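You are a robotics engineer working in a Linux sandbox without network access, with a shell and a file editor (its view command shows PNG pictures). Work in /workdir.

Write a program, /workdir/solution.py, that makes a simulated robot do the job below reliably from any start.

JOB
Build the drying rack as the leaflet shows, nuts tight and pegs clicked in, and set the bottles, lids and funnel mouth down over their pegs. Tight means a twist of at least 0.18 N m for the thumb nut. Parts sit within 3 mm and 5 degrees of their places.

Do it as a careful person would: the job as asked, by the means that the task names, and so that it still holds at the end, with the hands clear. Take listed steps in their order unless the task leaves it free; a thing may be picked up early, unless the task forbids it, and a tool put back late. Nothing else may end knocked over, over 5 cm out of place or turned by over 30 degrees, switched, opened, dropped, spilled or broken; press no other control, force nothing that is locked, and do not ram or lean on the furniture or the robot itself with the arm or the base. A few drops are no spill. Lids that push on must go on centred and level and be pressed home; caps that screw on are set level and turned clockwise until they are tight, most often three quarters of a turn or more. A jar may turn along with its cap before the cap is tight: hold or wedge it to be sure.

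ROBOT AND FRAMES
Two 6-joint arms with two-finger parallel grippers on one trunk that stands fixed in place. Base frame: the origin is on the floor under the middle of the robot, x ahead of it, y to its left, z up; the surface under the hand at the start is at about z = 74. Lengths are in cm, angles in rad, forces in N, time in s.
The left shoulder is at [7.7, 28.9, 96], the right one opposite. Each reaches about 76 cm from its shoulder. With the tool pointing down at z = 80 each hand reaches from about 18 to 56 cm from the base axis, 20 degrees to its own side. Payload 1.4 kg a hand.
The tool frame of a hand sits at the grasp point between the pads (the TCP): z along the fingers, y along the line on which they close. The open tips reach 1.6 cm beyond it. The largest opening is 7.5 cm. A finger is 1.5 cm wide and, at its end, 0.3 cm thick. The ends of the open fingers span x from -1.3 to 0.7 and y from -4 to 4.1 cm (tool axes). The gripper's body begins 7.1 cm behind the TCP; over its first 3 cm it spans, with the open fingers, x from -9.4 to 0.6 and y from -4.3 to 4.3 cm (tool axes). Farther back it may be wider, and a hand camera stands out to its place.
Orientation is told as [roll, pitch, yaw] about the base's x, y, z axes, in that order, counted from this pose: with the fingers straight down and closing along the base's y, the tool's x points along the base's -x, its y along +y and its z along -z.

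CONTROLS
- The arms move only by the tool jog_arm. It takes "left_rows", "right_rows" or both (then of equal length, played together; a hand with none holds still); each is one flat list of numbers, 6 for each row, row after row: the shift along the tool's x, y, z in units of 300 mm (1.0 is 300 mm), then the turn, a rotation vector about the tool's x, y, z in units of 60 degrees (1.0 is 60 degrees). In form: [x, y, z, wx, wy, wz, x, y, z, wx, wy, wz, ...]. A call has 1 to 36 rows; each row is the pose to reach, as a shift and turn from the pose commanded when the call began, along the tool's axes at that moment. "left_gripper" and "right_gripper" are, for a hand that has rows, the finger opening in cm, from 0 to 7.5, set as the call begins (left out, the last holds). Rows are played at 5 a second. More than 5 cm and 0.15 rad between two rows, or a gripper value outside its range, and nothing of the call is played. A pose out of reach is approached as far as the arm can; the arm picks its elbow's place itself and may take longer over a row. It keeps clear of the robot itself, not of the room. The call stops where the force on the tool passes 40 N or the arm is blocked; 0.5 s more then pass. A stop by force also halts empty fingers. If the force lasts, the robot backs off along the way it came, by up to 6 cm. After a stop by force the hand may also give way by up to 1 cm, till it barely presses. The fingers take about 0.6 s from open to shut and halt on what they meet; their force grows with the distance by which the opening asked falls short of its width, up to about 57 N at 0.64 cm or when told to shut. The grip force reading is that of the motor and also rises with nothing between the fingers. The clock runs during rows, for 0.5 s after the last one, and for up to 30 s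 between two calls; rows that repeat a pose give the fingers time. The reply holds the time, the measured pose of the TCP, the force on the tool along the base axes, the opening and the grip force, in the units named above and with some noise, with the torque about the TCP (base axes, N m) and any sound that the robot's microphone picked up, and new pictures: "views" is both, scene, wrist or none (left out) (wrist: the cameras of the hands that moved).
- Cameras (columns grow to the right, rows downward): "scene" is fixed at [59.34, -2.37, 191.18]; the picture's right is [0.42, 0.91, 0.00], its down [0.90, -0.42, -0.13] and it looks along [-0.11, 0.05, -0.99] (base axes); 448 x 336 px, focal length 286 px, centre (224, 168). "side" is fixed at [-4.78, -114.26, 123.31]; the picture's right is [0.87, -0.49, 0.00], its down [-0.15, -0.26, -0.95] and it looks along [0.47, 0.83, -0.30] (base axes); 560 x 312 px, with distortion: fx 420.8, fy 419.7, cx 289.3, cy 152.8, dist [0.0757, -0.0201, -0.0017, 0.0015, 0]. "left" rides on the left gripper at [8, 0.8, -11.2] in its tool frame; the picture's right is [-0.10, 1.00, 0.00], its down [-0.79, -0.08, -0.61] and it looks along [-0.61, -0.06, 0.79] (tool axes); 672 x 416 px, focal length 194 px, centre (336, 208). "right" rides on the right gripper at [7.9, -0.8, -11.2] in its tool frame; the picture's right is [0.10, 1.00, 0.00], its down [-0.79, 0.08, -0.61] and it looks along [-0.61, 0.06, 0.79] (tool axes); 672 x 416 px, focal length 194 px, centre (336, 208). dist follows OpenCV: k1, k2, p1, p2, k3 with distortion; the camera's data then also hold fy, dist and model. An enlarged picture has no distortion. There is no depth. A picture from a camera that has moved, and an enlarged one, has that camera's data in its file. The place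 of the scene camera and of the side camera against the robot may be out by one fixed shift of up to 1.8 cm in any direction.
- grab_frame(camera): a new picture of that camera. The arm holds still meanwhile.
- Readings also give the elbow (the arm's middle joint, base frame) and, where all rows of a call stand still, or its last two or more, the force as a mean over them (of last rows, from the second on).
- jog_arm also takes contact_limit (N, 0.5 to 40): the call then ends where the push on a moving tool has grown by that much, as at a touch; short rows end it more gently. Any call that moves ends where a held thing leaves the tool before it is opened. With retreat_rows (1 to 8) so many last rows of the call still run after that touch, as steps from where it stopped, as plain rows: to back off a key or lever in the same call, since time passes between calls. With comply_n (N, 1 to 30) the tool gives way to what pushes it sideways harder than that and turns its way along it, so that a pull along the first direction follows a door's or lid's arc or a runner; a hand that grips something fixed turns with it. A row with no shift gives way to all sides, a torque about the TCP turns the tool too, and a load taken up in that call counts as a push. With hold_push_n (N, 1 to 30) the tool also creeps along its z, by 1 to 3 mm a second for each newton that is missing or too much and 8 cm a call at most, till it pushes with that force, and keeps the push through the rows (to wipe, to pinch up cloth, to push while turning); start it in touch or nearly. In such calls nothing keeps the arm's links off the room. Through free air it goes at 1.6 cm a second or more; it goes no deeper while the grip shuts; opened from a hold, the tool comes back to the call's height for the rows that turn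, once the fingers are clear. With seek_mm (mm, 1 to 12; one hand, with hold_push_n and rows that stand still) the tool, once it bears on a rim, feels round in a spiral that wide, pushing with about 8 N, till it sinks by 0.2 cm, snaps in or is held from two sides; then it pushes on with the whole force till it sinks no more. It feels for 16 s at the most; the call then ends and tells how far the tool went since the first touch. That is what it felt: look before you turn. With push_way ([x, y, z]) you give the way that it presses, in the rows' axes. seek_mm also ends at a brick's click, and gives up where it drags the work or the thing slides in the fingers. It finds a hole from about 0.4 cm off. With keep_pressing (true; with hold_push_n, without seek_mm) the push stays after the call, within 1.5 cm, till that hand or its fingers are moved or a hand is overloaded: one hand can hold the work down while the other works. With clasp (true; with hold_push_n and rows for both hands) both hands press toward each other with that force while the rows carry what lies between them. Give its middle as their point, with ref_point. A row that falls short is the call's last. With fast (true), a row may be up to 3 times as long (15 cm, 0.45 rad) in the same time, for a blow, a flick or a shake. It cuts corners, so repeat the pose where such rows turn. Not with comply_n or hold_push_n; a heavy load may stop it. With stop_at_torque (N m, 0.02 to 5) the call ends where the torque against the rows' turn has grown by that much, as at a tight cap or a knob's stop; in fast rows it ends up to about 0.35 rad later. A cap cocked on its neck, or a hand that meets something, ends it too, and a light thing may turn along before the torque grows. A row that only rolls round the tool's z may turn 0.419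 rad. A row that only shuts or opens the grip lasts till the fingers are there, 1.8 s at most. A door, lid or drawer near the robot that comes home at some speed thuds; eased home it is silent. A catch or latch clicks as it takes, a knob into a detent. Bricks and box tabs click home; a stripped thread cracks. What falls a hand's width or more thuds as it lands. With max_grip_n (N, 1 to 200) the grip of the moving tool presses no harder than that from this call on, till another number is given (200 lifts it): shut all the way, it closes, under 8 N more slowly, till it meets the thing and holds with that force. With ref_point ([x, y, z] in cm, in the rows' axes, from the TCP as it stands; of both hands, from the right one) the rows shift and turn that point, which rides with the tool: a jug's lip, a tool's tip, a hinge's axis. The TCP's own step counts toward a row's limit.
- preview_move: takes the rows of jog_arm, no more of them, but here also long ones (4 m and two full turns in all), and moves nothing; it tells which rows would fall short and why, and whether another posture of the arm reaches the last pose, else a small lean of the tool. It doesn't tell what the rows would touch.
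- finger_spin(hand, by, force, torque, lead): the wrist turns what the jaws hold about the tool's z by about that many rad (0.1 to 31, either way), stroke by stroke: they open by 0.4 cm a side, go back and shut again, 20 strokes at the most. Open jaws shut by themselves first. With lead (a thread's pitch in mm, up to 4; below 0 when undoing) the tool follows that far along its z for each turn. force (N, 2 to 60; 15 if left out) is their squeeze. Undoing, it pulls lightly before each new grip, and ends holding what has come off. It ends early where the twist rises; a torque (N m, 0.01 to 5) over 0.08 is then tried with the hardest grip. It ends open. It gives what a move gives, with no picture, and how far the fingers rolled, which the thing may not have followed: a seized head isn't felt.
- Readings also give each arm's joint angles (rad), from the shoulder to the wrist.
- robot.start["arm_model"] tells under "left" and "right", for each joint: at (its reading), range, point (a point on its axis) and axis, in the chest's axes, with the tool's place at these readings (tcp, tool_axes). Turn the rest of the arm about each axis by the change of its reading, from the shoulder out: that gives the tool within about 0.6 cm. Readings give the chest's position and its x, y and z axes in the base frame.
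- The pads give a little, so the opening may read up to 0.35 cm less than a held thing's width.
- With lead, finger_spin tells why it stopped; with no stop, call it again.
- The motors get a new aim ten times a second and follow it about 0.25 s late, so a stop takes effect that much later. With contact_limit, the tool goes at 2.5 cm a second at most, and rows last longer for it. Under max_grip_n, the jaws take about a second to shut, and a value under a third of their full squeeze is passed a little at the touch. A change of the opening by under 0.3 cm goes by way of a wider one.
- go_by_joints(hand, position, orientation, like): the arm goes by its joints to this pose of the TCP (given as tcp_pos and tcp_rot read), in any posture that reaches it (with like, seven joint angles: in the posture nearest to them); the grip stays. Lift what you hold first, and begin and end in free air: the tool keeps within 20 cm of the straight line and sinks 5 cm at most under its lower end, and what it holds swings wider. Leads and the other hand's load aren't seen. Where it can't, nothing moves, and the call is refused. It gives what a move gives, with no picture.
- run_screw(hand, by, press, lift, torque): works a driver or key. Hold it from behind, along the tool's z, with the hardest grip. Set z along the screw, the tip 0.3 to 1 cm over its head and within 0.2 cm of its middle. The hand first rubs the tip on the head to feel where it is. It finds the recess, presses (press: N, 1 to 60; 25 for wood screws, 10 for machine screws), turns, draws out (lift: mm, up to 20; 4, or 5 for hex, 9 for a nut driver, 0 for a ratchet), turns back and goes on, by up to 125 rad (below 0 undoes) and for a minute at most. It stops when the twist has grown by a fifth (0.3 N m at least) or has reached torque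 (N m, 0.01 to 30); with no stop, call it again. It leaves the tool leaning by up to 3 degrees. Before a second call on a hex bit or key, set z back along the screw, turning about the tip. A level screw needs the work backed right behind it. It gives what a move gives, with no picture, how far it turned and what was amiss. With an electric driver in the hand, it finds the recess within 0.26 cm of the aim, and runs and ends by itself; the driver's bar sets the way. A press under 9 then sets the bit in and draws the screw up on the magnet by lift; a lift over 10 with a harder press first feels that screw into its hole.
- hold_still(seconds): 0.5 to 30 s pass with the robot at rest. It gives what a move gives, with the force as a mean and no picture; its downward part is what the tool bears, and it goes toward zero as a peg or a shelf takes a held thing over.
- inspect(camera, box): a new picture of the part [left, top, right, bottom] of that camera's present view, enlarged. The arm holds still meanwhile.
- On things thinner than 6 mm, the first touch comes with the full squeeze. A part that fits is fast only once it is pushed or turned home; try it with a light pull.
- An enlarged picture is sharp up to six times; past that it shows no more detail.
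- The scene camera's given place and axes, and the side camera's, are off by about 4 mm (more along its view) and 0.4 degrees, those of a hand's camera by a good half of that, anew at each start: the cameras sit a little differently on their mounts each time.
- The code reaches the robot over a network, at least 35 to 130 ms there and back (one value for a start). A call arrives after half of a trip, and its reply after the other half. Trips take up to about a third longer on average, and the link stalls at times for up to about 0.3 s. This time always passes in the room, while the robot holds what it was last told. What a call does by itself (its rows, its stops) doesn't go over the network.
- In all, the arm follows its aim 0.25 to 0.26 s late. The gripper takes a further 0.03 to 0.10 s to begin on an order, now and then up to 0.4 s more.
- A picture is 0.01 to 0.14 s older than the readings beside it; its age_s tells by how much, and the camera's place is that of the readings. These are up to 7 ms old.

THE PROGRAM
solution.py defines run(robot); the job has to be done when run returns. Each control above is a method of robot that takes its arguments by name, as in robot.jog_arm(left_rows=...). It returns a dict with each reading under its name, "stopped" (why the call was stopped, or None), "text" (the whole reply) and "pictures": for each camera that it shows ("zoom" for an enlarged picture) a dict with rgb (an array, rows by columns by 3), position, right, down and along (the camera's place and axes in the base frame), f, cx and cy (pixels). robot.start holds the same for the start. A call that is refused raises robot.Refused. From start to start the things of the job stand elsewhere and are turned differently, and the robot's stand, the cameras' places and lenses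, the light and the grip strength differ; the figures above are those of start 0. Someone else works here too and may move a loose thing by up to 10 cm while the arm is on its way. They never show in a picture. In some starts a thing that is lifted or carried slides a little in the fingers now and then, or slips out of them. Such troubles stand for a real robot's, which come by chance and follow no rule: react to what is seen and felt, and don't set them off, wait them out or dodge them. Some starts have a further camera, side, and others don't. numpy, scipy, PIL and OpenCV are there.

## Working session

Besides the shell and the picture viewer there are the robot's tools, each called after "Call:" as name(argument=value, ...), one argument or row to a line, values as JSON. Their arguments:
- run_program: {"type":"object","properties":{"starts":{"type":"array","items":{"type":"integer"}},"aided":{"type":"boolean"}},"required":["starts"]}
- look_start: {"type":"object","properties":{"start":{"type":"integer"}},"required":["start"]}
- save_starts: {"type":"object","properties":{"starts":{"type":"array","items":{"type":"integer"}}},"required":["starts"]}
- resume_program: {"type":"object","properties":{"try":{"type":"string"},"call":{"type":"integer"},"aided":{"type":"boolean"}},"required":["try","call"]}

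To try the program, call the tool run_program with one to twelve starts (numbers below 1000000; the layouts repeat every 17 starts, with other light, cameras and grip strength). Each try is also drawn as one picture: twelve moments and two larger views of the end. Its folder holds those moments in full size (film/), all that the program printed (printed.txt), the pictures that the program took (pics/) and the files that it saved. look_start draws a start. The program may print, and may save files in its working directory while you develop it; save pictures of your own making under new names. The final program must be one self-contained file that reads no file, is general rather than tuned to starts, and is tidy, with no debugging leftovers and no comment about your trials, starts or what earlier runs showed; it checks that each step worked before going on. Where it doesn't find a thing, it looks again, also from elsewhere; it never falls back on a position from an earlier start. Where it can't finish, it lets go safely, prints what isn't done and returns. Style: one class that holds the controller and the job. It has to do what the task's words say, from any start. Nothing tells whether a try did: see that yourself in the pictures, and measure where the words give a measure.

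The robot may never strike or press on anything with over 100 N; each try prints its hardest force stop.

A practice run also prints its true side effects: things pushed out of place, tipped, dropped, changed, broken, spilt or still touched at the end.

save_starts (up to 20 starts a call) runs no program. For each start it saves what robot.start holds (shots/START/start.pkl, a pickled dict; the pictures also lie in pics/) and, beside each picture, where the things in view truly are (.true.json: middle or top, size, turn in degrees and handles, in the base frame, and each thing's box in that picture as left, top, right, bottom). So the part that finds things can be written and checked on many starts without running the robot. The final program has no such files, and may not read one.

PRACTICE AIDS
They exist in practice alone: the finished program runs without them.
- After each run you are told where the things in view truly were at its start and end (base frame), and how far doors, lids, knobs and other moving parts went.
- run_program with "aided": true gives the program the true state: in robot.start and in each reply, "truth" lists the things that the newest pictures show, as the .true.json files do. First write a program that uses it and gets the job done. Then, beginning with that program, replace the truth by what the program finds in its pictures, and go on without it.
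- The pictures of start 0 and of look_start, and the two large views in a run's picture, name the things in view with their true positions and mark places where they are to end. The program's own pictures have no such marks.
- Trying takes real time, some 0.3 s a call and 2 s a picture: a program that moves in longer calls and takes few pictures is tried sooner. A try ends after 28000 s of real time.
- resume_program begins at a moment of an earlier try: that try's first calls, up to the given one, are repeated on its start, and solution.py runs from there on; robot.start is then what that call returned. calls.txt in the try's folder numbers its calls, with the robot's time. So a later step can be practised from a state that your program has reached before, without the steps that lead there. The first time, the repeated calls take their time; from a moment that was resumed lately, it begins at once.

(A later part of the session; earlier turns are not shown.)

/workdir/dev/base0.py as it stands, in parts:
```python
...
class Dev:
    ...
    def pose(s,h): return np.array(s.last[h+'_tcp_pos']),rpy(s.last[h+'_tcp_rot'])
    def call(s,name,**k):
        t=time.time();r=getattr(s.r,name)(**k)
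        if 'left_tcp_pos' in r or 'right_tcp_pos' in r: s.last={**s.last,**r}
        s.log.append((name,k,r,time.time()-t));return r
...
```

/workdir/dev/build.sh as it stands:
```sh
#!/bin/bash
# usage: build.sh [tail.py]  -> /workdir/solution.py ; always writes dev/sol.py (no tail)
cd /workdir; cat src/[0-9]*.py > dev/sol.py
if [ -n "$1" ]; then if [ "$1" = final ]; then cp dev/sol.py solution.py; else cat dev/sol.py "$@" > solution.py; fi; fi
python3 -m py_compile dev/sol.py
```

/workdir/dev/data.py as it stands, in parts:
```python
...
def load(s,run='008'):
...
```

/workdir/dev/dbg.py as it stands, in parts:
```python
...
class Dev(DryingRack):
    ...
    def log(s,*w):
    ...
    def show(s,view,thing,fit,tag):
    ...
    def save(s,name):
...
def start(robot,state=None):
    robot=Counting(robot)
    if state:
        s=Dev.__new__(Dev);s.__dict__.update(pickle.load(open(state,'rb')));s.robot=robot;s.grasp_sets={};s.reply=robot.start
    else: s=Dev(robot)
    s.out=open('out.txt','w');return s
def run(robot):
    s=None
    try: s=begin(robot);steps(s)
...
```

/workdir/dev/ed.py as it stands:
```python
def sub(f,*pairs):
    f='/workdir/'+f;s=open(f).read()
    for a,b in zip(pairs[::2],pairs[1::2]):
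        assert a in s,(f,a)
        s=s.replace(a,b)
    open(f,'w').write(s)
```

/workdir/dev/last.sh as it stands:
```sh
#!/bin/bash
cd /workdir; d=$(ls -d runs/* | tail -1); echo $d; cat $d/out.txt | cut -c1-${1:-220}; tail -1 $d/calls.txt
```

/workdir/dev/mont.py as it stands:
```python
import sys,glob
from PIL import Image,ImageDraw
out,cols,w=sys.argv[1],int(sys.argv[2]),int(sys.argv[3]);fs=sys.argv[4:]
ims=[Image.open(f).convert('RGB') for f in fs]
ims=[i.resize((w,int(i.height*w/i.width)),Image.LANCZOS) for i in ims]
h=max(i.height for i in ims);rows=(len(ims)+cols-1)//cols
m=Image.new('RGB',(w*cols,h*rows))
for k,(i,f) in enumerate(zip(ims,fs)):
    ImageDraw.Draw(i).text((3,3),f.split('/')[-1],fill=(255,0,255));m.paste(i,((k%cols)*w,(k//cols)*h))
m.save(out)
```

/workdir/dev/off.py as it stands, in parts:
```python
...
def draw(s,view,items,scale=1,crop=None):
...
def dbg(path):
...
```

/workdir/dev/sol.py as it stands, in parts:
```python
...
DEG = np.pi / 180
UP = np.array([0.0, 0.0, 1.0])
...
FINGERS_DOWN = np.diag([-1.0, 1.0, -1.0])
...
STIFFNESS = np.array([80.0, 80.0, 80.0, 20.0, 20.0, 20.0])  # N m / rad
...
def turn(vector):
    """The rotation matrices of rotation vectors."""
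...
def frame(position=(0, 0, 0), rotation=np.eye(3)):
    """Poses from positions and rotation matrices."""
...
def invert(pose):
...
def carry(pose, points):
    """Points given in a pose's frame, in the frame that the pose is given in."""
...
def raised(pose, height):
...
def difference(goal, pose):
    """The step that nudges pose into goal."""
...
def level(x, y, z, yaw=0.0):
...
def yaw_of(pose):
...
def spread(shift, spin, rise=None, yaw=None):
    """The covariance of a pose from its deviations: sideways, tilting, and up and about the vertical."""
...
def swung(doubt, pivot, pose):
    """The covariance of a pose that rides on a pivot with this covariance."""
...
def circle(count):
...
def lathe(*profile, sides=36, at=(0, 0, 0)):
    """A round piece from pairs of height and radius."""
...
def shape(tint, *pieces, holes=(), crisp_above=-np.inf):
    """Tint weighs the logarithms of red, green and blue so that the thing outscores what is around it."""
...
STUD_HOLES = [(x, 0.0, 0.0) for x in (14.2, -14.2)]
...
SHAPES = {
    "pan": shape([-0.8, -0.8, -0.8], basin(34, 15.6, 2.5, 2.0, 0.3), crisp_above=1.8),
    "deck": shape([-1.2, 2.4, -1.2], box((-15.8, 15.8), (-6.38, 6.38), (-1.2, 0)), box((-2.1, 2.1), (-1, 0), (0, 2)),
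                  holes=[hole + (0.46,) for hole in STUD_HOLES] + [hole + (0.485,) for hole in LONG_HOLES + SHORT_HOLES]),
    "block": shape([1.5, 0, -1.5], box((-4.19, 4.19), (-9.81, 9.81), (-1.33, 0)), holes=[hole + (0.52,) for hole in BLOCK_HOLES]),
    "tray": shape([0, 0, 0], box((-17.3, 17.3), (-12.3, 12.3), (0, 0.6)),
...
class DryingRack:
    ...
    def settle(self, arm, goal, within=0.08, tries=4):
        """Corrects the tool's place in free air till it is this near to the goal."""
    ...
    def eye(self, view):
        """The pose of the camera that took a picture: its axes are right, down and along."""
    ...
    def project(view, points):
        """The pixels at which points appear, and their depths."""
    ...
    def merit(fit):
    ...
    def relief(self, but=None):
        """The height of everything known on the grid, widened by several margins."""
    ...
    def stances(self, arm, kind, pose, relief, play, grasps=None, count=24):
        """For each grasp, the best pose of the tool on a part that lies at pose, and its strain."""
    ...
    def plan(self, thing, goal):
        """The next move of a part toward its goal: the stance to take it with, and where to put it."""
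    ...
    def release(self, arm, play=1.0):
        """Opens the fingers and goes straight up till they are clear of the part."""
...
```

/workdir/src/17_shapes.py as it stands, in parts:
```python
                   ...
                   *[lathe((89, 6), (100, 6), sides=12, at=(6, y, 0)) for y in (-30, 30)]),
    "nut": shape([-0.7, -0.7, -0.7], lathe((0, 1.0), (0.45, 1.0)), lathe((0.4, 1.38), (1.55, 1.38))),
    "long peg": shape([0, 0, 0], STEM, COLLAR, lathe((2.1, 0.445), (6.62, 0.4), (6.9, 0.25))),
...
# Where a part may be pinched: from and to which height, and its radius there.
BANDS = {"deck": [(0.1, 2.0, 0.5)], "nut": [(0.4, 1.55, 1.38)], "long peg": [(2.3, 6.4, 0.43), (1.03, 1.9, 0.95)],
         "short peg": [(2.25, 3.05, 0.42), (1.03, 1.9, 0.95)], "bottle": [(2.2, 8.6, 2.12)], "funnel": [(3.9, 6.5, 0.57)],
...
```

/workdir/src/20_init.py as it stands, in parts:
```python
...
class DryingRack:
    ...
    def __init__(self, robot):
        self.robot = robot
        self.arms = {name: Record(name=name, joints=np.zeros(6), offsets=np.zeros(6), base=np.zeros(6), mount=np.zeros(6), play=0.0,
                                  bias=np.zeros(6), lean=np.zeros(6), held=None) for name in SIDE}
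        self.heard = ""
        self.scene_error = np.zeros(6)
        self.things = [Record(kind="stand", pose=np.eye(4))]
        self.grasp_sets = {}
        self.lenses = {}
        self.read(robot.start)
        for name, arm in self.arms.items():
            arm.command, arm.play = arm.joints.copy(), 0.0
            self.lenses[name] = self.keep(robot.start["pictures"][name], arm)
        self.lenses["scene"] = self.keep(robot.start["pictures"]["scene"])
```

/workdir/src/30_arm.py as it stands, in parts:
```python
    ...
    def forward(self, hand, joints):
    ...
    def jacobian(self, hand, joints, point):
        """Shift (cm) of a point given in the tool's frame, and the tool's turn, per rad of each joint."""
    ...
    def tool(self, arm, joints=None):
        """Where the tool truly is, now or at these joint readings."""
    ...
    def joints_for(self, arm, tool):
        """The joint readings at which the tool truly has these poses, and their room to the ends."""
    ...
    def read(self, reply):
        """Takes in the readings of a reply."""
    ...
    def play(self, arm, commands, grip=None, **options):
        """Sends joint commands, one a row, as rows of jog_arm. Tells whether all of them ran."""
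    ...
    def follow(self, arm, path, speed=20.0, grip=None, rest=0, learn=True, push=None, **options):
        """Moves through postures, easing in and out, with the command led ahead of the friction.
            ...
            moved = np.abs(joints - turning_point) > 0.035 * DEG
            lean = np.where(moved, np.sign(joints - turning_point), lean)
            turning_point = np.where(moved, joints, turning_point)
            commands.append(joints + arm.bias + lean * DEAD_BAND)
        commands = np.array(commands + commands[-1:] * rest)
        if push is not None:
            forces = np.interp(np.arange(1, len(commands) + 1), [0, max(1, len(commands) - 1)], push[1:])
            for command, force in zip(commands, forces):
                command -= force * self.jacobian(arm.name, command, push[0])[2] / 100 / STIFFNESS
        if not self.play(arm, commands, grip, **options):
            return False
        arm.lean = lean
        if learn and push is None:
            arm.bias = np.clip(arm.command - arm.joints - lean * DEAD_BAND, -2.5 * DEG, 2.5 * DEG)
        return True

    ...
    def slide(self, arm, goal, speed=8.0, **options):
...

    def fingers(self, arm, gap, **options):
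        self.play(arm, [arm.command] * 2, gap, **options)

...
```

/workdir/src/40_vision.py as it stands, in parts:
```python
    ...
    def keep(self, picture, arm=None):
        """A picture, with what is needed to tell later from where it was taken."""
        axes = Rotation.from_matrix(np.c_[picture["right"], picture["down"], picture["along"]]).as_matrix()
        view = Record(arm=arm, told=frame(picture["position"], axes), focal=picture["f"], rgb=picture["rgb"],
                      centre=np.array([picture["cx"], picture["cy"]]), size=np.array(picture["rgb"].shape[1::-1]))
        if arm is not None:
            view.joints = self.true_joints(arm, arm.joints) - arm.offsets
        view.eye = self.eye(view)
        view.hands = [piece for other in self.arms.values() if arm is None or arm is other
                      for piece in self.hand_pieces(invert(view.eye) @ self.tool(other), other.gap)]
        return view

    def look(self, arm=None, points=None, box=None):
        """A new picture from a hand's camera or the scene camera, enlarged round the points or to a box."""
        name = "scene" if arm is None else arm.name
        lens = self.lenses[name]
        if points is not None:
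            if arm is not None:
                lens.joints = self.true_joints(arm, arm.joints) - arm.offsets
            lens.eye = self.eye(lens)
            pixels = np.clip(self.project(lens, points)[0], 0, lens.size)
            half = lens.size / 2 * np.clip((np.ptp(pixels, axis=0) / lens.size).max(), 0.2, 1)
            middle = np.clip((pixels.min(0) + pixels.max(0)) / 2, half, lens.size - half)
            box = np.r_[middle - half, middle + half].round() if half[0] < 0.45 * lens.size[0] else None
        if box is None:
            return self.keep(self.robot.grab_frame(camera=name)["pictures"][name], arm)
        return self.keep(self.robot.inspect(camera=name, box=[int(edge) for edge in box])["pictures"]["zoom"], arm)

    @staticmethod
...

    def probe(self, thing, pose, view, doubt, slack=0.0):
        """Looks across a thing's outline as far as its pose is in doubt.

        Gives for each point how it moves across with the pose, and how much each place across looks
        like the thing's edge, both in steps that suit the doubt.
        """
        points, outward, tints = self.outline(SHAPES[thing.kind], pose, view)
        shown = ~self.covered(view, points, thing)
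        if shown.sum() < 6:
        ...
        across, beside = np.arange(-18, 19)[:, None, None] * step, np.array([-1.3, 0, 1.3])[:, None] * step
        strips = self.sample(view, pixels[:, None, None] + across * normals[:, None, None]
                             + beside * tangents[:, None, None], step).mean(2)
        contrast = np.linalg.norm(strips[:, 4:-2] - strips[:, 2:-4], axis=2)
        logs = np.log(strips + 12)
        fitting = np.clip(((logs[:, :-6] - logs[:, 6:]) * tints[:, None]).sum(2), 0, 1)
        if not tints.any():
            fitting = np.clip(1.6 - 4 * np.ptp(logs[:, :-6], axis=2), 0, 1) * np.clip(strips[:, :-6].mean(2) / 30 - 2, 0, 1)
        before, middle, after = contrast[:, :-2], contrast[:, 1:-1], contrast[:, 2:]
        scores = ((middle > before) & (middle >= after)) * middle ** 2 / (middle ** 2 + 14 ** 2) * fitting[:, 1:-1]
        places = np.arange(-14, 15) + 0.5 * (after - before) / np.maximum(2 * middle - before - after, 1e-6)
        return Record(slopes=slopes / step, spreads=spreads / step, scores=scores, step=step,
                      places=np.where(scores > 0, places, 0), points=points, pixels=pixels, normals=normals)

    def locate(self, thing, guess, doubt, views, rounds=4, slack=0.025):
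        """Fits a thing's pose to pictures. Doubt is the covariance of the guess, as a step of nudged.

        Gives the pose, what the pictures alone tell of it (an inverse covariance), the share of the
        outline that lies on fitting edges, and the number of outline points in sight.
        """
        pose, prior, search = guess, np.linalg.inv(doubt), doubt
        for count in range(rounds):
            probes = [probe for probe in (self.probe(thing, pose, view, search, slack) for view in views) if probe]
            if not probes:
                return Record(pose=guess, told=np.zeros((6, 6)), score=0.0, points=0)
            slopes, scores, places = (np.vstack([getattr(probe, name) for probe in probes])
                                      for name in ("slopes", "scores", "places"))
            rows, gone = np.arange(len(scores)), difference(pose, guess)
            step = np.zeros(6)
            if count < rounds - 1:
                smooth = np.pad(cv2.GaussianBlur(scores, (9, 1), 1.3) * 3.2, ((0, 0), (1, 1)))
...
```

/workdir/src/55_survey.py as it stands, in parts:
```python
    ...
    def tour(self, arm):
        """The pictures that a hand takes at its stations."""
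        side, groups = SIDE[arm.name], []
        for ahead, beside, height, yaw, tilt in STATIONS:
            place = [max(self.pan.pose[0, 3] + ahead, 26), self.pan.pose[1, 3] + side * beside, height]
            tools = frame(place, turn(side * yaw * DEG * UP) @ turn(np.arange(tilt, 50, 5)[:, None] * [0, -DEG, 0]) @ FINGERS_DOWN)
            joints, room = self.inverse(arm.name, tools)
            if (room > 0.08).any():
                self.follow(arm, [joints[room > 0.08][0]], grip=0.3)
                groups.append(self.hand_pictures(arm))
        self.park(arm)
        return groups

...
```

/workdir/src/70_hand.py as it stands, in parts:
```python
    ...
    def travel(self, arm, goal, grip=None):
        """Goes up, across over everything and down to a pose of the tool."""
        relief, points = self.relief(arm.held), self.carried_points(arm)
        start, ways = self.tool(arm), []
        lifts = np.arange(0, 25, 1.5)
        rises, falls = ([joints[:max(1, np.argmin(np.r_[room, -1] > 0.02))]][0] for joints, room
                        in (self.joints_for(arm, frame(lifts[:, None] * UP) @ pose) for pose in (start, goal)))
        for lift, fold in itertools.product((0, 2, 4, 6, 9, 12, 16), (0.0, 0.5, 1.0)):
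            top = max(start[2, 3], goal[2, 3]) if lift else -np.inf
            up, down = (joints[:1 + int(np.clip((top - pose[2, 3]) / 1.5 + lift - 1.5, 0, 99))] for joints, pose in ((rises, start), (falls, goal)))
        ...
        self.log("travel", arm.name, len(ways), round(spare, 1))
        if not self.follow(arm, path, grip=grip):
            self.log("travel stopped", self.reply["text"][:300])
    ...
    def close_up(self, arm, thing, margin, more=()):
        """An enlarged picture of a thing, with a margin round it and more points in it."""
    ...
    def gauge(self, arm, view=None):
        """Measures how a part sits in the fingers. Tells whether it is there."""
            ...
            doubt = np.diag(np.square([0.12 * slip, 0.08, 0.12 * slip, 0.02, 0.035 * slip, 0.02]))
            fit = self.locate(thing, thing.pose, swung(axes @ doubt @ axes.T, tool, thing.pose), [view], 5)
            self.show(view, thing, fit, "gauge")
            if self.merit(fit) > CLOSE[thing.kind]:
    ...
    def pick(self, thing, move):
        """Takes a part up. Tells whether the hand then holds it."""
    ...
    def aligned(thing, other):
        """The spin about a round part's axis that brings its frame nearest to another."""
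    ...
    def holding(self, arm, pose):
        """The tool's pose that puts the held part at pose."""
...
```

```bash
cd /workdir; python3 - <<'E'
import pickle
S=pickle.load(open('/workdir/shots/0/start.pkl','rb'));p=S['pictures']['left'];print(p['position'].tolist(),p['right'].tolist(),S['left_tcp_pos'],S['left_tcp_rot'])
import sys;sys.path.insert(0,'dev')
from ed import sub
sub('src/40_vision.py',
'''        if box is None:
            return self.keep(self.robot.grab_frame(camera=name)["pictures"][name], arm)
        return self.keep(self.robot.inspect(camera=name, box=[int(edge) for edge in box])["pictures"]["zoom"], arm)
''',
'''        for _ in range(4):
            if box is None:
                view = self.keep(self.robot.grab_frame(camera=name)["pictures"][name], arm)
            else:
                view = self.keep(self.robot.inspect(camera=name, box=[int(edge) for edge in box])["pictures"]["zoom"], arm)
            if arm is None or np.linalg.norm(view.told[:3, 3] - carry(self.forward(name, arm.joints), arm.lens_place)) < 0.07:
                break
            self.log("unsteady", view.told[:3, 3] - carry(self.forward(name, arm.joints), arm.lens_place))
            self.read(self.robot.hold_still(seconds=0.6))
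        return view
''')
sub('src/20_init.py','''            self.lenses[name] = self.keep(robot.start["pictures"][name], arm)
''','''            self.lenses[name] = self.keep(robot.start["pictures"][name], arm)
            arm.lens_place = carry(invert(self.forward(name, arm.joints)), self.lenses[name].told[:3, 3])
''')
sub('src/70_hand.py','if not self.follow(arm, path, grip=grip):','if not self.follow(arm, path, grip=grip, rest=4):')
sub('src/55_survey.py','self.follow(arm, [joints[room > 0.08][0]], grip=0.3)','self.follow(arm, [joints[room > 0.08][0]], grip=0.3, rest=4)')
sub('src/30_arm.py','''    def fingers(self''','''    def pushing(self, arm, joints, point, force):
        """What must be added to a command for a point on the tool to press down with a force."""
        return -force * self.jacobian(arm.name, joints, point)[2] / 100 / STIFFNESS

    def fingers(self''','''command -= force * self.jacobian(arm.name, command, push[0])[2] / 100 / STIFFNESS''','command += self.pushing(arm, command, push[0], force)')
sub('dev/dbg.py','s.reply=robot.start\n','''s.reply=robot.start
        for n,a in s.arms.items():
            if not hasattr(a,'lens_place'):
                S=pickle.load(open('/workdir/shots/13/start.pkl','rb'));a.lens_place=carry(invert(frame(S[n+'_tcp_pos'],Rotation.from_euler("xyz",S[n+"_tcp_rot"]).as_matrix()@FINGERS_DOWN)),S['pictures'][n]['position'])
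''')
open('src/70_hand.py','a').write('''
    def sight_deck(self, views, doubt=0.3):
        """Where the seated deck appears to be from a hand's camera, with the errors that the arm has there."""
        deck = self.deck
        fit = self.locate(deck, deck.pose, swung(spread(doubt, 0.012), views[0].eye, deck.pose), views, 5)
        self.show(views[-1], deck, fit, "deck")
        return fit.pose if self.merit(fit) > 0.4 else deck.pose

    def line_up(self, arm, place, heights, within):
        """Brings the held part over a place given in the deck's frame. Gives that place as the arm sees it."""
        thing, goal = arm.held, self.deck.pose @ place
        for height in heights:
            self.slide(arm, self.holding(arm, raised(goal, height)), 5.0, rest=1)
            thing.pose = self.tool(arm) @ thing.grip
            views = [self.look(arm), self.close_up(arm, thing, 2.0, [goal[:3, 3]])]
            if not self.gauge(arm, views[1]):
                return None
            goal = self.sight_deck(views) @ place
            goal = goal @ self.aligned(Record(kind=thing.kind, pose=goal), thing.pose)
            miss = difference(raised(goal, height), thing.pose)
            self.log("miss", height, miss * [1, 1, 1, 57, 57, 57])
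            if height == heights[-1] and np.linalg.norm(miss[:2]) < within:
                break
        return goal

    def tap(self, arm, pose, radius, force, lead_in=0):
        """Moves the held part round a small circle at a pose, tapping it down on what is under it."""
        poses = frame(np.vstack([np.zeros((lead_in, 3)), circle(16) * radius])) @ pose
        commands = self.joints_for(arm, self.holding(arm, poses))[0] + arm.bias
        push = self.pushing(arm, commands[0], arm.held.grip[:3, 3], 1.0)
        self.play(arm, commands + np.resize([-2.0, force], len(commands))[:, None] * push)
        arm.lean = np.zeros(6)
        return self.tool(arm) @ arm.held.grip
''')
E
cat > dev/t_b.py <<'E'
def begin(robot): return start(robot,'/workdir/runs/009_start13/state_deck.pkl')
D=[1,1,1,57,57,57]
def steps(s):
    nut=min((t for t in s.things if t.kind=='nut'),key=lambda t:np.linalg.norm(t.pose[:2,3]-[56.6,-17]))
    place=frame(STUD_HOLES[0]);goal=s.deck.pose@place
    m=s.plan(nut,goal);a=m.arm;s.log(m.cost,a.name,m.direct,m.grasp,goal[:3,3])
    s.log('pick',s.pick(nut,m))
    e=s.stances(a,'nut',goal,s.relief(nut),1.0,Record(tools=invert(nut.grip)[None],widths=np.array([2.76])))
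    s.log(e.costs,e.tools[0]);goal=e.tools[0]@nut.grip;place=invert(s.deck.pose)@goal
    s.travel(a,s.holding(a,raised(goal,4)))
    s.goal=s.line_up(a,place,(2.5,1.6,1.6,1.6),.08);s.place=place
    s.save('nut')
E
dev/build.sh dev/dbg.py dev/t_b.py
```

```text
[23.3, 12.56, 107.04] [0.1011, 0.9948, -0.0089] [31.24, 11.59, 95.88] [-0.01, -0.002, -0.002]
```

Call:
resume_program(
  try="009_start13",
  call=98,
)

```text
start 13: the program ran to its end; ended at 127 s after 17 calls; force stops 0; side effects: dr nut1 is still touched; picture: runs/022_start13/film.png
truly, at the start (base frame, cm): drip pan middle [43.6, -3.0, 76.0], turned -90.0 degrees; peg deck middle [41.2, 24.7, 76.2], turned -2.0 degrees; wide-mouth bottle middle [30.3, -28.1, 76.7], turned 90.0 degrees; deep lid middle [43.0, 35.7, 75.9], turned -16.0 degrees; wide-mouth bottle middle [30.3, -35.7, 76.7], turned 90.0 degrees; deep lid middle [61.4, 49.0, 75.3], turned -71.0 degrees; wide-mouth bottle middle [30.3, -43.3, 76.7], turned 90.0 degrees; deep lid middle [29.5, 6.0, 75.3], turned 129.0 degrees; small funnel middle [55.1, 36.2, 77.9], turned -95.0 degrees; thumb nut middle [51.6, -45.8, 75.4], turned 138.0 degrees; thumb nut middle [56.6, -17.0, 74.8], turned -91.0 degrees; long peg middle [57.6, -33.4, 78.0], turned 42.0 degrees; long peg middle [22.1, -12.4, 77.4], turned -97.0 degrees; long peg middle [20.3, -38.3, 77.4], turned 174.0 degrees; long peg middle [40.2, -52.8, 77.4], turned -103.0 degrees; short peg middle [51.0, -35.0, 76.2], turned -97.0 degrees
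truly, at the end (base frame, cm): drip pan middle [43.6, -3.0, 76.0], turned -90.0 degrees; peg deck middle [43.7, -3.0, 77.2], turned -90.0 degrees; wide-mouth bottle middle [30.3, -28.1, 76.7], turned 90.0 degrees; deep lid middle [43.0, 35.7, 75.9], turned -16.0 degrees; wide-mouth bottle middle [30.3, -35.7, 76.7], turned 90.0 degrees; deep lid middle [61.4, 49.0, 75.3], turned -71.0 degrees; wide-mouth bottle middle [30.3, -43.3, 76.7], turned 90.0 degrees; deep lid middle [29.5, 6.0, 75.3], turned 129.0 degrees; small funnel middle [55.1, 36.2, 77.9], turned -95.0 degrees; thumb nut middle [51.6, -45.8, 75.4], turned 138.0 degrees; thumb nut middle [42.7, -17.4, 80.3], turned -96.0 degrees; long peg middle [57.6, -33.4, 78.0], turned 42.0 degrees; long peg middle [22.1, -12.4, 77.4], turned -97.0 degrees; long peg middle [20.3, -38.3, 77.4], turned 174.0 degrees; long peg middle [40.2, -52.8, 77.4], turned -103.0 degrees; short peg middle [51.0, -35.0, 76.2], turned -97.0 degrees
```

```bash
cd /workdir; dev/last.sh
```

```text
runs/022_start13
[101s c1 #0] 1.096 right True [[-0.71  0.    0.71 -0.78]
 [ 0.    1.    0.    0.  ]
 [-0.71  0.   -0.71  2.01]
 [ 0.    0.    0.    1.  ]] [ 44.23 -17.22  76.79]
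[101s c1 #0] travel left 1 2.0
[107s c1 #1] travel right 1 2.0
[112s c2 #3]   (11) examine nut score 0.66 72 moved [ 0.68  0.24 -0.4   2.32 -4.68  1.02]
[115s c2 #6]   (12) examine nut score 0.73 41 moved [ 0.18  0.07 -0.03 -0.04  0.07  1.51]
[118s c2 #9] at grasp [-0.12 -0.11 -0.07 -0.2   0.31 -0.32]
[120s c2 #11] shut 2.54 2.76 57.4
[122s c2 #13]   (13) gauge nut score 0.26 64 moved [ 0.01  0.05  0.07  0.37 -0.4   0.07]
[122s c2 #13]   (14) gauge nut score 0.35 65 moved [-0.06 -0.14  0.02 -2.11  3.87 -0.06]
[122s c2 #13] pick False
[122s c2 #13] [0.01] [[ -0.68  -0.22   0.7   43.65]
 [ -0.15   0.97   0.16 -17.19]
 [ -0.72   0.    -0.7   78.96]
 [  0.     0.     0.     1.  ]]
[122s c2 #13] travel right 1 2.0
[127s c2 #17]   (15) gauge nut score 0.25 59 moved [ 0.06  0.07  0.07  0.2  -1.49  0.08]
[127s c3 #17]   (16) gauge nut score 0.28 65 moved [-0.2  -0.19  0.04 -2.22  4.82 -0.16]
[127s c3 #17] SAVED nut call 17
[127s c3 #17] END
115 126.9 s inspect
```

```bash
cd /workdir; python3 dev/mont.py /tmp/m.png 2 672 runs/022_start13/dbg/{011,012,013,015}.jpg
```

```text
(no output)
```

View /tmp/m.png

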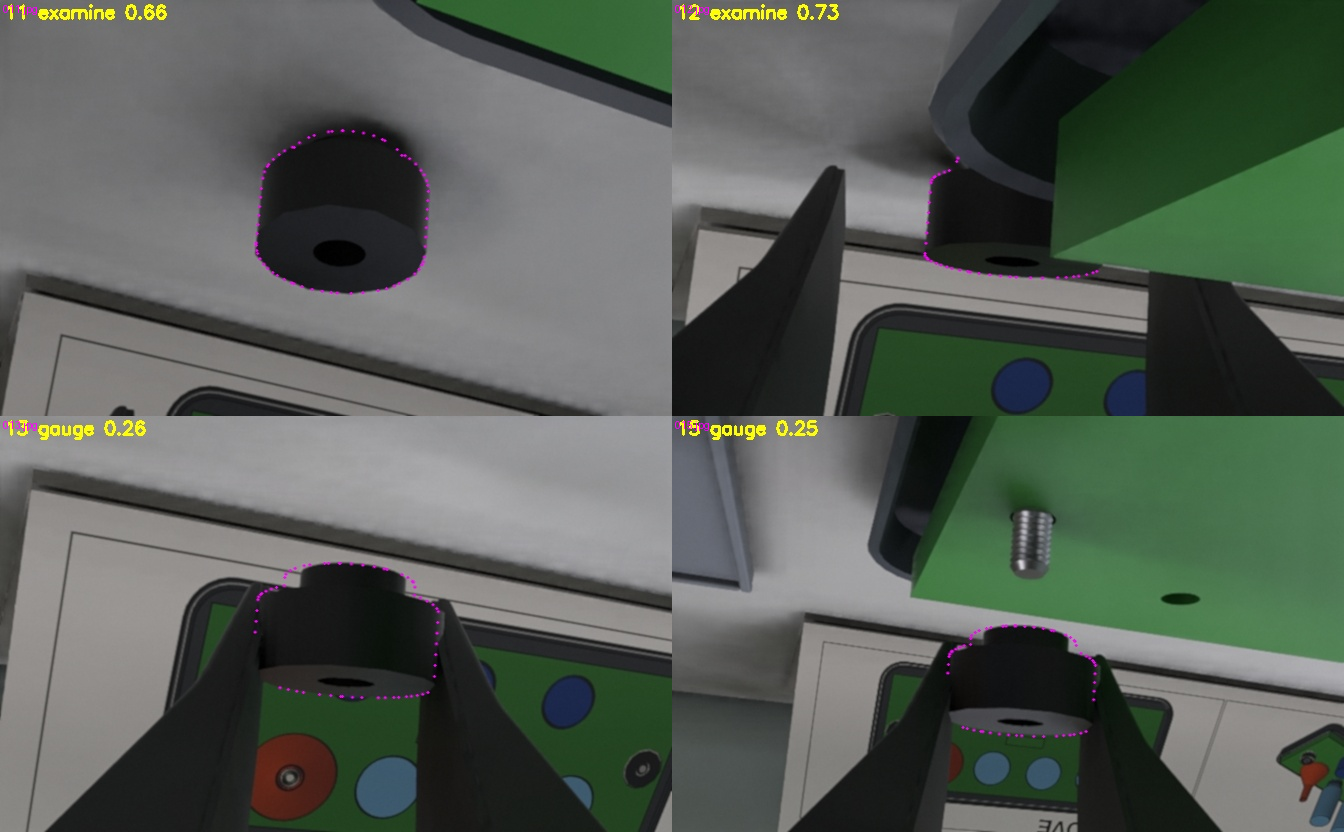

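```bash
cd /workdir; cat dev/fitshape.py; cat > /tmp/a.py <<'E'
from off import *
ims=[]
for n in ('011','013','015'):
    s,t,v,d=dbg('022_start13/dbg/'+n)
    c=s.project(v,carry(d['pose'],[0,0,.8]))[0];h=2.0*v.focal/np.linalg.norm(d['pose'][:3,3]-v.eye[:3,3])
    im=cv2.resize(cv2.getRectSubPix(v.rgb,(int(2*h),int(2*h)),tuple(c)),(440,440),interpolation=cv2.INTER_CUBIC)
    ims.append((255*(im/255.)**.45).astype(np.uint8))
cv2.imwrite('/tmp/m.png',np.hstack(ims)[...,::-1])
E
dev/py /tmp/a.py
```

```text
from off import *
from scipy.spatial import cKDTree
def measure(s,th,pose,v,d):
    r=s.locate(th,pose,d,[v],4)
    if not r.points: return r,None,None
    p=r.probes[0];m=r.misses
    # measured edge pixel = final model pixel + miss
    step=difference(r.pose,r.last) if hasattr(r,'last') else 0
    q=s.probe(th,r.pose,v,d*1e-4)
    if q is None: return r,None,None
    like=q.scores*np.exp(-.5*(q.places/2.5)**2);b=like.argmax(1);i=np.arange(len(b));w=like[i,b]
    px=q.pixels+q.normals*(q.places[i,b]*q.step)[:,None]
    return r,px[w>.25],q.normals[w>.25]
def resid(s,form,pose,v,px,nm):
    P,O,_=s.outline(form,pose,v,600)
    if len(form.holes):
        n=0
    u=s.project(v,P)[0];T=unit(s.project(v,P+1e-3*np.cross(O,unit(P-v.eye[:3,3])))[0]-u);mv=s.project(v,P+1e-3*O)[0]-u
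    N=unit(mv-(mv*T).sum(1,keepdims=True)*T)
    i=cKDTree(np.c_[u,N*6]).query(np.c_[px,nm*6])[1]
    g=(mv*N).sum(1,keepdims=True)*1e3*O
    return ((px-u[i])*N[i]).sum(1),np.c_[g,np.cross(P-pose[:3,3],g)][i]
def fit(kind,make,p0,sp,items,iters=4,pd=None,verbose=True):
    """items: list of [s,view,pose,doubt,thing]"""
    p=np.array(p0,float);sp=np.array(sp,float)
    for it in range(iters):
        SHAPES[kind]=make(*p);forms=[make(*(p+np.eye(len(p))[k]*.01)) for k in range(len(p))]
        H=np.diag(1/sp**2);g=(np.array(p0)-p)/sp**2;tot=[]
        for I in items:
            s,v,pose,d,th=I[:5]
            r,px,nm=measure(s,th,pose,v,d)
            if px is None or len(px)<15 or r.score<.3: continue
            if len(I)==5:I.append(None)
            I[5]=r
            e,J=resid(s,SHAPES[kind],r.pose,v,px,nm)
            A=np.array([(e-resid(s,f,r.pose,v,px,nm)[0])/.01 for f in forms]).T
            ok=(np.abs(A).max(1)<4*np.linalg.norm(J[:,:3],axis=1))
            w=ok/(1+(e/.6)**2)/1.0;tot+=list(e)
            Hp=J.T@(J*w[:,None])+np.linalg.inv(d);B=J.T@(A*w[:,None]);gp=J.T@(w*e)-np.linalg.inv(d)@difference(r.pose,pose)
            H+=A.T@(A*w[:,None])-B.T@np.linalg.solve(Hp,B);g+=A.T@(w*e)-B.T@np.linalg.solve(Hp,gp)
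        p=p+np.linalg.solve(H,g)
        if verbose: print(kind,np.array2string(p,precision=3),'n',len(tot),'mad',round(1.48*np.median(np.abs(tot)),3),flush=True)
    print('   sd',np.array2string(np.sqrt(np.diag(np.linalg.inv(H))),precision=3))
    SHAPES[kind]=make(*p);return p
```

View /tmp/m.png

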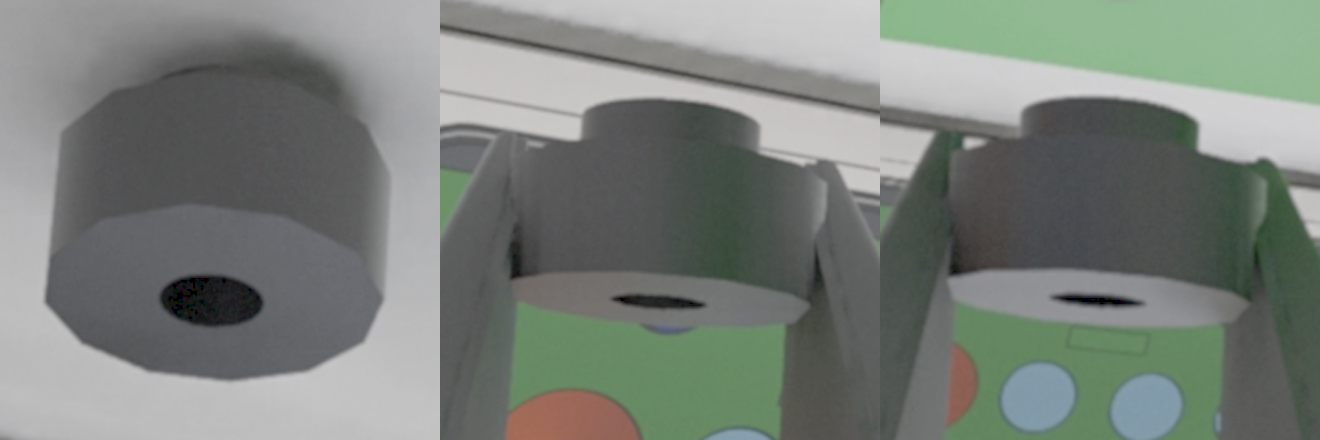

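```bash
cd /workdir; cat > /tmp/a.py <<'E'
from fitshape import *
def make(rb,hb,h,rh): return shape([-.7,-.7,-.7],lathe((0,rb),(hb+.05,rb)),lathe((hb,1.4),(h,1.4),sides=12),holes=[(0,0,h,rh)])
SHAPES['nut']=make(.8,.45,1.6,.42);items=[]
for n in ('011','012','013','015'):
    s,t,v,d=dbg('022_start13/dbg/'+n)
    F=[s.locate(t,d['pose']@level(0,0,0,y*DEG),spread(.25,.05,.2,.08),[v],5) for y in (0,10,20)]
    f=max(F,key=lambda f:f.score);print(n,[round(f.score,2) for f in F],difference(f.pose,d['guess'])*[1,1,1,57,57,57])
    items.append([s,v,f.pose,spread(.2,.03),t])
fit('nut',make,[.8,.45,1.6,.42],[.1,.1,.05,.05],items)
cv2.imwrite('/tmp/m.png',np.hstack([draw(I[0],I[1],[(I[4],I[5].pose)],2,330) for I in items])[...,::-1]);print([I[5].score for I in items])
E
dev/py /tmp/a.py
```

```text
011 [np.float64(0.74), np.float64(0.76), np.float64(0.75)] [ 0.65  0.22 -0.43  2.68 -4.17 12.94]
012 [np.float64(0.77), np.float64(0.81), np.float64(0.81)] [ 0.18  0.05 -0.07 -0.17  0.48 11.15]
013 [np.float64(0.44), np.float64(0.47), np.float64(0.45)] [-0.15  0.05  0.04 -0.5  -0.04 10.67]
015 [np.float64(0.42), np.float64(0.43), np.float64(0.43)] [-0.15  0.05  0.03 -0.51  1.63 10.12]
nut [0.793 0.465 1.6   0.421] n 220 mad 0.496
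nut [0.791 0.479 1.604 0.421] n 226 mad 0.426
nut [0.79  0.491 1.607 0.421] n 214 mad 0.307
nut [0.793 0.495 1.612 0.421] n 215 mad 0.235
   sd [0.007 0.007 0.008 0.005]
[np.float64(0.8030169207535998), np.float64(0.8363877946924412), np.float64(0.4750607895768364), np.float64(0.4637638138936327)]
```

View /tmp/m.png

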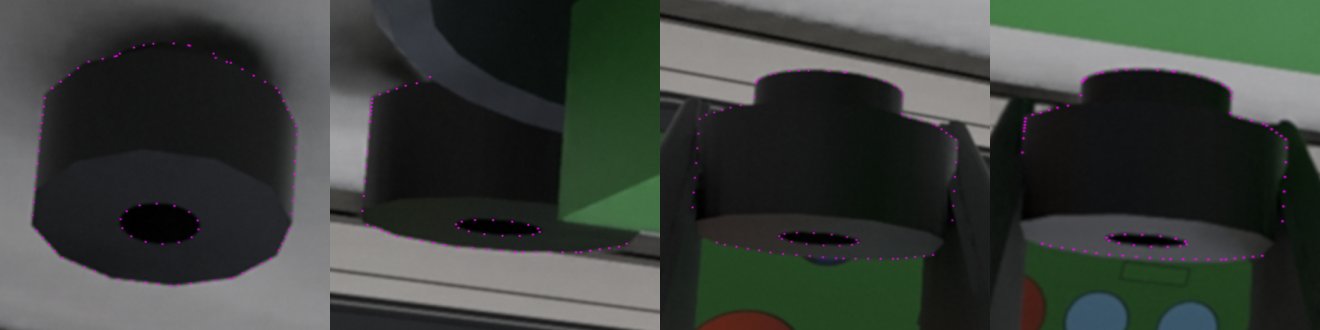

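```bash
cd /workdir; python3 - <<'E'
import sys;sys.path.insert(0,'dev')
from ed import sub
sub('src/17_shapes.py','lathe((0, 1.0), (0.45, 1.0)), lathe((0.4, 1.38), (1.55, 1.38))),','lathe((0, 0.8), (0.55, 0.8)), lathe((0.5, 1.4), (1.6, 1.4), sides=12),\n                 holes=[(0, 0, 1.6, 0.42)]),','"nut": [(0.4, 1.55, 1.38)]','"nut": [(0.5, 1.6, 1.37)]')
sub('src/40_vision.py','def probe(self, thing, pose, view, doubt, slack=0.0):','def probe(self, thing, pose, view, doubt, slack=0.0, lenient=0.0):',
'        before, middle, after =','        fitting = np.maximum(fitting, lenient)\n        before, middle, after =',
'rounds=4, slack=0.025):','rounds=4, slack=0.025, lenient=0.0):','view, search, slack) for','view, search, slack, lenient) for')
sub('src/70_hand.py','tool, thing.pose), [view], 5)\n            self.show(view, thing, fit, "gauge")','tool, thing.pose), [view], 5, 0.015, 0.5)\n            self.show(view, thing, fit, "gauge")')
E
cat > dev/t_b.py <<'E'
def begin(robot): return start(robot,'/workdir/runs/022_start13/state_nut.pkl')
D=[1,1,1,57,57,57]
def steps(s):
    a=s.arms['right'];nut=a.held;nut.grip=nut.grip@level(0,0,0,10*DEG)
    goal=s.line_up(a,s.place,(2.5,1.6,1.6,1.6),.08);s.goal=goal
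    s.save('nut')
    for r in (.05,.15,.25):
        p=s.tap(a,raised(goal,1.2),r,6,6);s.log(r,difference(p,goal)*D,a.force,s.heard[-60:])
        s.gauge(a);s.log(difference(nut.pose,goal)*D)
    s.save('tapped')
E
dev/build.sh dev/dbg.py dev/t_b.py
```

```text
(no output)
```

Call:
resume_program(
  try="022_start13",
  call=115,
)

```text
start 13: the program ran to its end; ended at 168 s after 46 calls; force stops 0; side effects: dr nut1 is still touched; picture: runs/023_start13/film.png
truly, at the start (base frame, cm): drip pan middle [43.6, -3.0, 76.0], turned -90.0 degrees; peg deck middle [41.2, 24.7, 76.2], turned -2.0 degrees; wide-mouth bottle middle [30.3, -28.1, 76.7], turned 90.0 degrees; deep lid middle [43.0, 35.7, 75.9], turned -16.0 degrees; wide-mouth bottle middle [30.3, -35.7, 76.7], turned 90.0 degrees; deep lid middle [61.4, 49.0, 75.3], turned -71.0 degrees; wide-mouth bottle middle [30.3, -43.3, 76.7], turned 90.0 degrees; deep lid middle [29.5, 6.0, 75.3], turned 129.0 degrees; small funnel middle [55.1, 36.2, 77.9], turned -95.0 degrees; thumb nut middle [51.6, -45.8, 75.4], turned 138.0 degrees; thumb nut middle [56.6, -17.0, 74.8], turned -91.0 degrees; long peg middle [57.6, -33.4, 78.0], turned 42.0 degrees; long peg middle [22.1, -12.4, 77.4], turned -97.0 degrees; long peg middle [20.3, -38.3, 77.4], turned 174.0 degrees; long peg middle [40.2, -52.8, 77.4], turned -103.0 degrees; short peg middle [51.0, -35.0, 76.2], turned -97.0 degrees
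truly, at the end (base frame, cm): drip pan middle [43.4, -3.0, 76.0], turned -91.0 degrees; peg deck middle [43.5, -3.0, 77.2], turned -91.0 degrees; wide-mouth bottle middle [30.3, -28.1, 76.7], turned 90.0 degrees; deep lid middle [43.0, 35.7, 75.9], turned -16.0 degrees; wide-mouth bottle middle [30.3, -35.7, 76.7], turned 90.0 degrees; deep lid middle [61.4, 49.0, 75.3], turned -71.0 degrees; wide-mouth bottle middle [30.3, -43.3, 76.7], turned 90.0 degrees; deep lid middle [29.5, 6.0, 75.3], turned 129.0 degrees; small funnel middle [55.1, 36.2, 77.9], turned -95.0 degrees; thumb nut middle [51.6, -45.8, 75.4], turned 138.0 degrees; thumb nut middle [43.3, -17.2, 78.3], turned -106.0 degrees; long peg middle [57.6, -33.4, 78.0], turned 42.0 degrees; long peg middle [22.1, -12.4, 77.4], turned -97.0 degrees; long peg middle [20.3, -38.3, 77.4], turned 174.0 degrees; long peg middle [40.2, -52.8, 77.4], turned -103.0 degrees; short peg middle [51.0, -35.0, 76.2], turned -97.0 degrees
```

```bash
cd /workdir; dev/last.sh; d=$(ls -d runs/* | tail -1); python3 dev/mont.py /tmp/m.png 3 448 $(ls $d/dbg/*.jpg | tail -6)
```

```text
runs/023_start13
[128s c1 #2] unsteady [-0.07  0.03  0.06]
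[130s c1 #4] unsteady [-0.08  0.03  0.06]
[131s c1 #6] unsteady [-0.07  0.03  0.05]
[132s c1 #8] unsteady [-0.06  0.03  0.08]
[133s c1 #10] unsteady [-0.07  0.02  0.08]
[134s c1 #12] unsteady [-0.06  0.03  0.09]
[136s c2 #14] unsteady [-0.07  0.02  0.08]
[137s c2 #16] unsteady [-0.06  0.02  0.08]
[138s c2 #17]   (17) gauge nut score 0.54 79 moved [-0.18  0.06  0.05 -0.08 -0.01 -0.03]
[138s c2 #17]   (18) deck deck score 0.61 217 moved [ 0.63  0.18 -0.23 -0.17  0.13  0.  ]
[138s c2 #17] miss 2.5 [ 0.7  -0.   -0.26 -0.15  0.41 -0.  ]
[140s c2 #20]   (19) gauge nut score 0.57 79 moved [-0.03  0.01  0.    0.08  0.09 -0.14]
[140s c2 #20]   (20) deck deck score 0.54 209 moved [ 0.6   0.25 -0.23 -0.12  0.11  0.15]
[140s c2 #20] miss 1.6 [ 0.22 -0.04  0.02  0.13 -0.24  0.  ]
[141s c2 #22] unsteady [-0.07  0.02  0.02]
[142s c2 #24] unsteady [-0.06  0.02  0.06]
[144s c2 #26] unsteady [-0.06  0.02  0.06]
[145s c2 #28] unsteady [-0.06  0.02  0.05]
[146s c2 #30] unsteady [-0.06  0.02  0.05]
[148s c2 #32] unsteady [-0.06  0.02  0.04]
[149s c2 #34] unsteady [-0.07  0.03  0.01]
[150s c2 #36] unsteady [-0.08  0.03  0.01]
[151s c2 #37]   (21) gauge nut score 0.57 80 moved [-0.02 -0.   -0.01 -0.04  0.   -0.12]
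[151s c3 #37]   (22) deck deck score 0.56 209 moved [ 0.65  0.24 -0.25 -0.07  0.14  0.17]
[151s c3 #37] miss 1.6 [-0.21 -0.04 -0.13  0.07  0.   -0.  ]
[152s c3 #40]   (23) gauge nut score 0.55 79 moved [ 0.02  0.    0.01  0.05 -0.06 -0.11]
[152s c3 #40]   (24) deck deck score 0.56 210 moved [ 0.59  0.21 -0.23 -0.05  0.09  0.17]
[152s c3 #40] miss 1.6 [-0.33 -0.11 -0.17 -0.2   0.4  -0.  ]
[152s c3 #40] SAVED nut call 40
[158s c3 #41] 0.05 [-0.17 -0.13  1.05 -0.02 -0.15 -0.07] [1.2 0.6 5.9] st axes: [[1.0, 0.0, 0.0], [0.0, 1.0, 0.0], [0.0, 0.0, 1.0]]
[158s c3 #42]   (25) gauge nut score 0.53 80 moved [-0.02 -0.    0.   -0.04 -0.03 -0.13]
[158s c3 #42] [-0.19 -0.13  1.05 -0.07 -0.17 -0.2 ]
[163s c3 #43] 0.15 [-0.3  -0.1   0.68 -0.1   0.5  -0.13] [1.2 0.7 2. ] st axes: [[1.0, 0.0, 0.0], [0.0, 1.0, 0.0], [0.0, 0.0, 1.0]]
[163s c3 #44]   (26) gauge nut score 0.55 80 moved [ 0.   -0.    0.   -0.15 -0.41 -0.29]
[163s c3 #44] [-0.29 -0.1   0.68 -0.25  0.09 -0.43]
[168s c3 #45] 0.25 [-0.43 -0.08  0.66 -0.08  0.58  0.49] [-2.9  0.8  5.4] : [[1.0, 0.0, 0.0001], [0.0, 1.0, 0.0], [-0.0001, 0.0, 1.0]]
[168s c3 #46]   (27) gauge nut score 0.55 79 moved [ 0.02 -0.   -0.   -0.18 -0.53 -0.17]
[168s c3 #46] [-0.41 -0.08  0.66 -0.26  0.05  0.32]
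[168s c3 #46] SAVED tapped call 46
[168s c3 #46] END
161 168.3 s inspect
```

View /tmp/m.png

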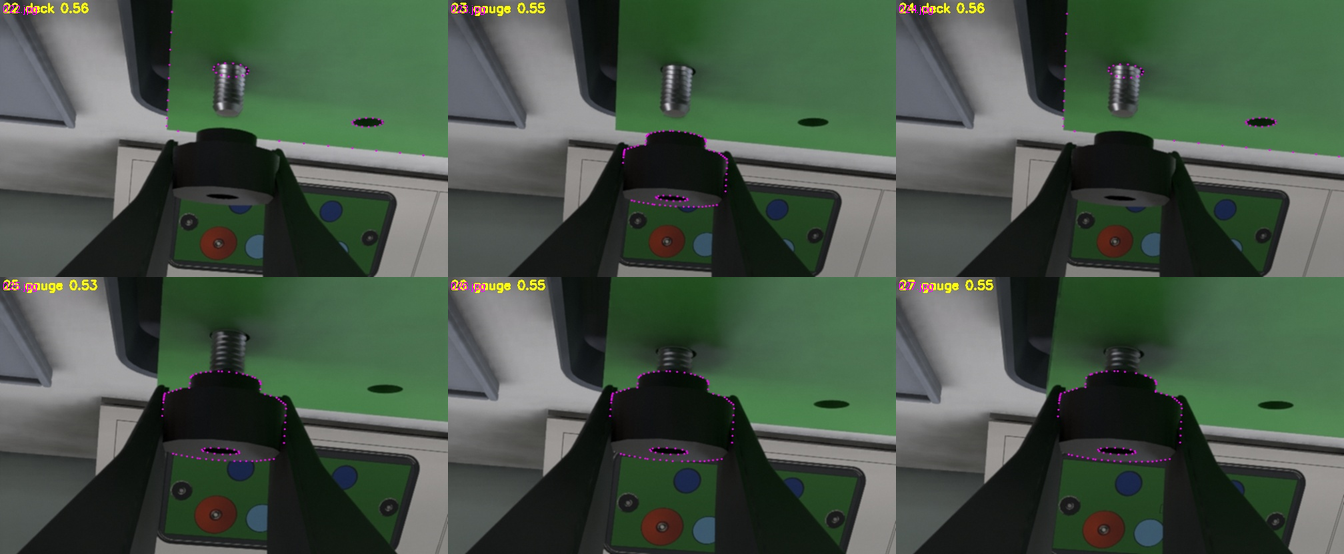

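```bash
cd /workdir; sed -i 's/arm.lens_place)) < 0.07:/arm.lens_place)) < 0.17:/' src/40_vision.py
cat > dev/t_b.py <<'E'
def begin(robot): return start(robot,'/workdir/runs/023_start13/state_tapped.pkl')
D=[1,1,1,57,57,57]
def steps(s):
    a=s.arms['right'];nut=a.held
    s.release(a,1.5)
    place=frame(STUD_HOLES[0]);h=.7
    def T(psi,dz=0): 
        return frame(c+UP*(h+2.05+dz),turn(psi*UP)@FINGERS_DOWN)
    c=carry(s.deck.pose,STUD_HOLES[0])
    az=np.arctan2(c[1]+30,c[0]-6);A,B=az+100*DEG,az-100*DEG
    s.slide(a,T(A,4),grip=4.5,rest=3)
    def see():
        nonlocal c,h
        nut.pose=level(*(c+h*UP),yaw_of(nut.pose))
        V=[s.look(a),s.close_up(a,nut,2.0)];d=s.sight_deck(V);c=carry(d,STUD_HOLES[0])
        F=[s.locate(nut,level(*(c+h*UP),y*DEG),spread(.05,.01,.2,.09),V[1:],5,.015,.5) for y in (0,10,20)];f=max(F,key=lambda f:f.score)
        s.show(V[1],nut,f,'nut');h=f.pose[2,3]-c[2];s.deck.pose=d
        s.log('h',h,'deck',d[:3,3],np.degrees(yaw_of(d)),'nut',f.pose[:3,3]-c,np.degrees(yaw_of(f.pose))%30)
    see()
    s.slide(a,T(A),grip=3.9,rest=1);see()
    for k in range(12):
        s.settle(a,T(A),.12,2)
        s.fingers(a,0,max_grip_n=15);g=a.gap,s.reply['right_grip_force']
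        path=s.joints_for(a,np.array([T(p) for p in np.linspace(A,B,25)[1:]]))[0]
        s.follow(a,path,push=([0,0,1],3,3))
        s.log(k,g,a.gap,'lag6',np.degrees(a.command-a.joints)[5],'M',a.moment,'F',a.force,'at',difference(s.tool(a),T(B))*D,s.heard[s.heard.find('sound'):][:80] if 'sound' in s.heard else '')
        s.fingers(a,3.9)
        s.follow(a,s.joints_for(a,np.array([T(p) for p in np.linspace(B,A,25)[1:]]))[0],rest=1)
        see();s.save(f's{k}')
        if h<.06 and abs(lastH-h)<.02: break
        lastH=h
E
dev/build.sh dev/dbg.py dev/t_b.py
```

```text
(no output)
```

Call:
resume_program(
  try="023_start13",
  call=161,
)

```text
start 13: the program ran to its end; ended at 405 s after 124 calls; force stops 0; side effects: dr deck is still touched; picture: runs/024_start13/film.png
truly, at the start (base frame, cm): drip pan middle [43.6, -3.0, 76.0], turned -90.0 degrees; peg deck middle [41.2, 24.7, 76.2], turned -2.0 degrees; wide-mouth bottle middle [30.3, -28.1, 76.7], turned 90.0 degrees; deep lid middle [43.0, 35.7, 75.9], turned -16.0 degrees; wide-mouth bottle middle [30.3, -35.7, 76.7], turned 90.0 degrees; deep lid middle [61.4, 49.0, 75.3], turned -71.0 degrees; wide-mouth bottle middle [30.3, -43.3, 76.7], turned 90.0 degrees; deep lid middle [29.5, 6.0, 75.3], turned 129.0 degrees; small funnel middle [55.1, 36.2, 77.9], turned -95.0 degrees; thumb nut middle [51.6, -45.8, 75.4], turned 138.0 degrees; thumb nut middle [56.6, -17.0, 74.8], turned -91.0 degrees; long peg middle [57.6, -33.4, 78.0], turned 42.0 degrees; long peg middle [22.1, -12.4, 77.4], turned -97.0 degrees; long peg middle [20.3, -38.3, 77.4], turned 174.0 degrees; long peg middle [40.2, -52.8, 77.4], turned -103.0 degrees; short peg middle [51.0, -35.0, 76.2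], turned -97.0 degrees
truly, at the end (base frame, cm): drip pan middle [43.6, -2.9, 76.0], turned -90.0 degrees; peg deck middle [43.7, -3.0, 77.2], turned -90.0 degrees; wide-mouth bottle middle [30.3, -28.1, 76.7], turned 90.0 degrees; deep lid middle [43.0, 35.7, 75.9], turned -16.0 degrees; wide-mouth bottle middle [30.3, -35.7, 76.7], turned 90.0 degrees; deep lid middle [61.4, 49.0, 75.3], turned -71.0 degrees; wide-mouth bottle middle [30.3, -43.3, 76.7], turned 90.0 degrees; deep lid middle [29.5, 6.0, 75.3], turned 129.0 degrees; small funnel middle [55.1, 36.2, 77.9], turned -95.0 degrees; thumb nut middle [51.6, -45.8, 75.4], turned 138.0 degrees; thumb nut middle [43.7, -17.1, 77.6], turned -145.0 degrees; long peg middle [57.6, -33.4, 78.0], turned 42.0 degrees; long peg middle [22.1, -12.4, 77.4], turned -97.0 degrees; long peg middle [20.3, -38.3, 77.4], turned 174.0 degrees; long peg middle [40.2, -52.8, 77.4], turned -103.0 degrees; short peg middle [51.0, -35.0, 76.2], turned -97.0 degrees
```

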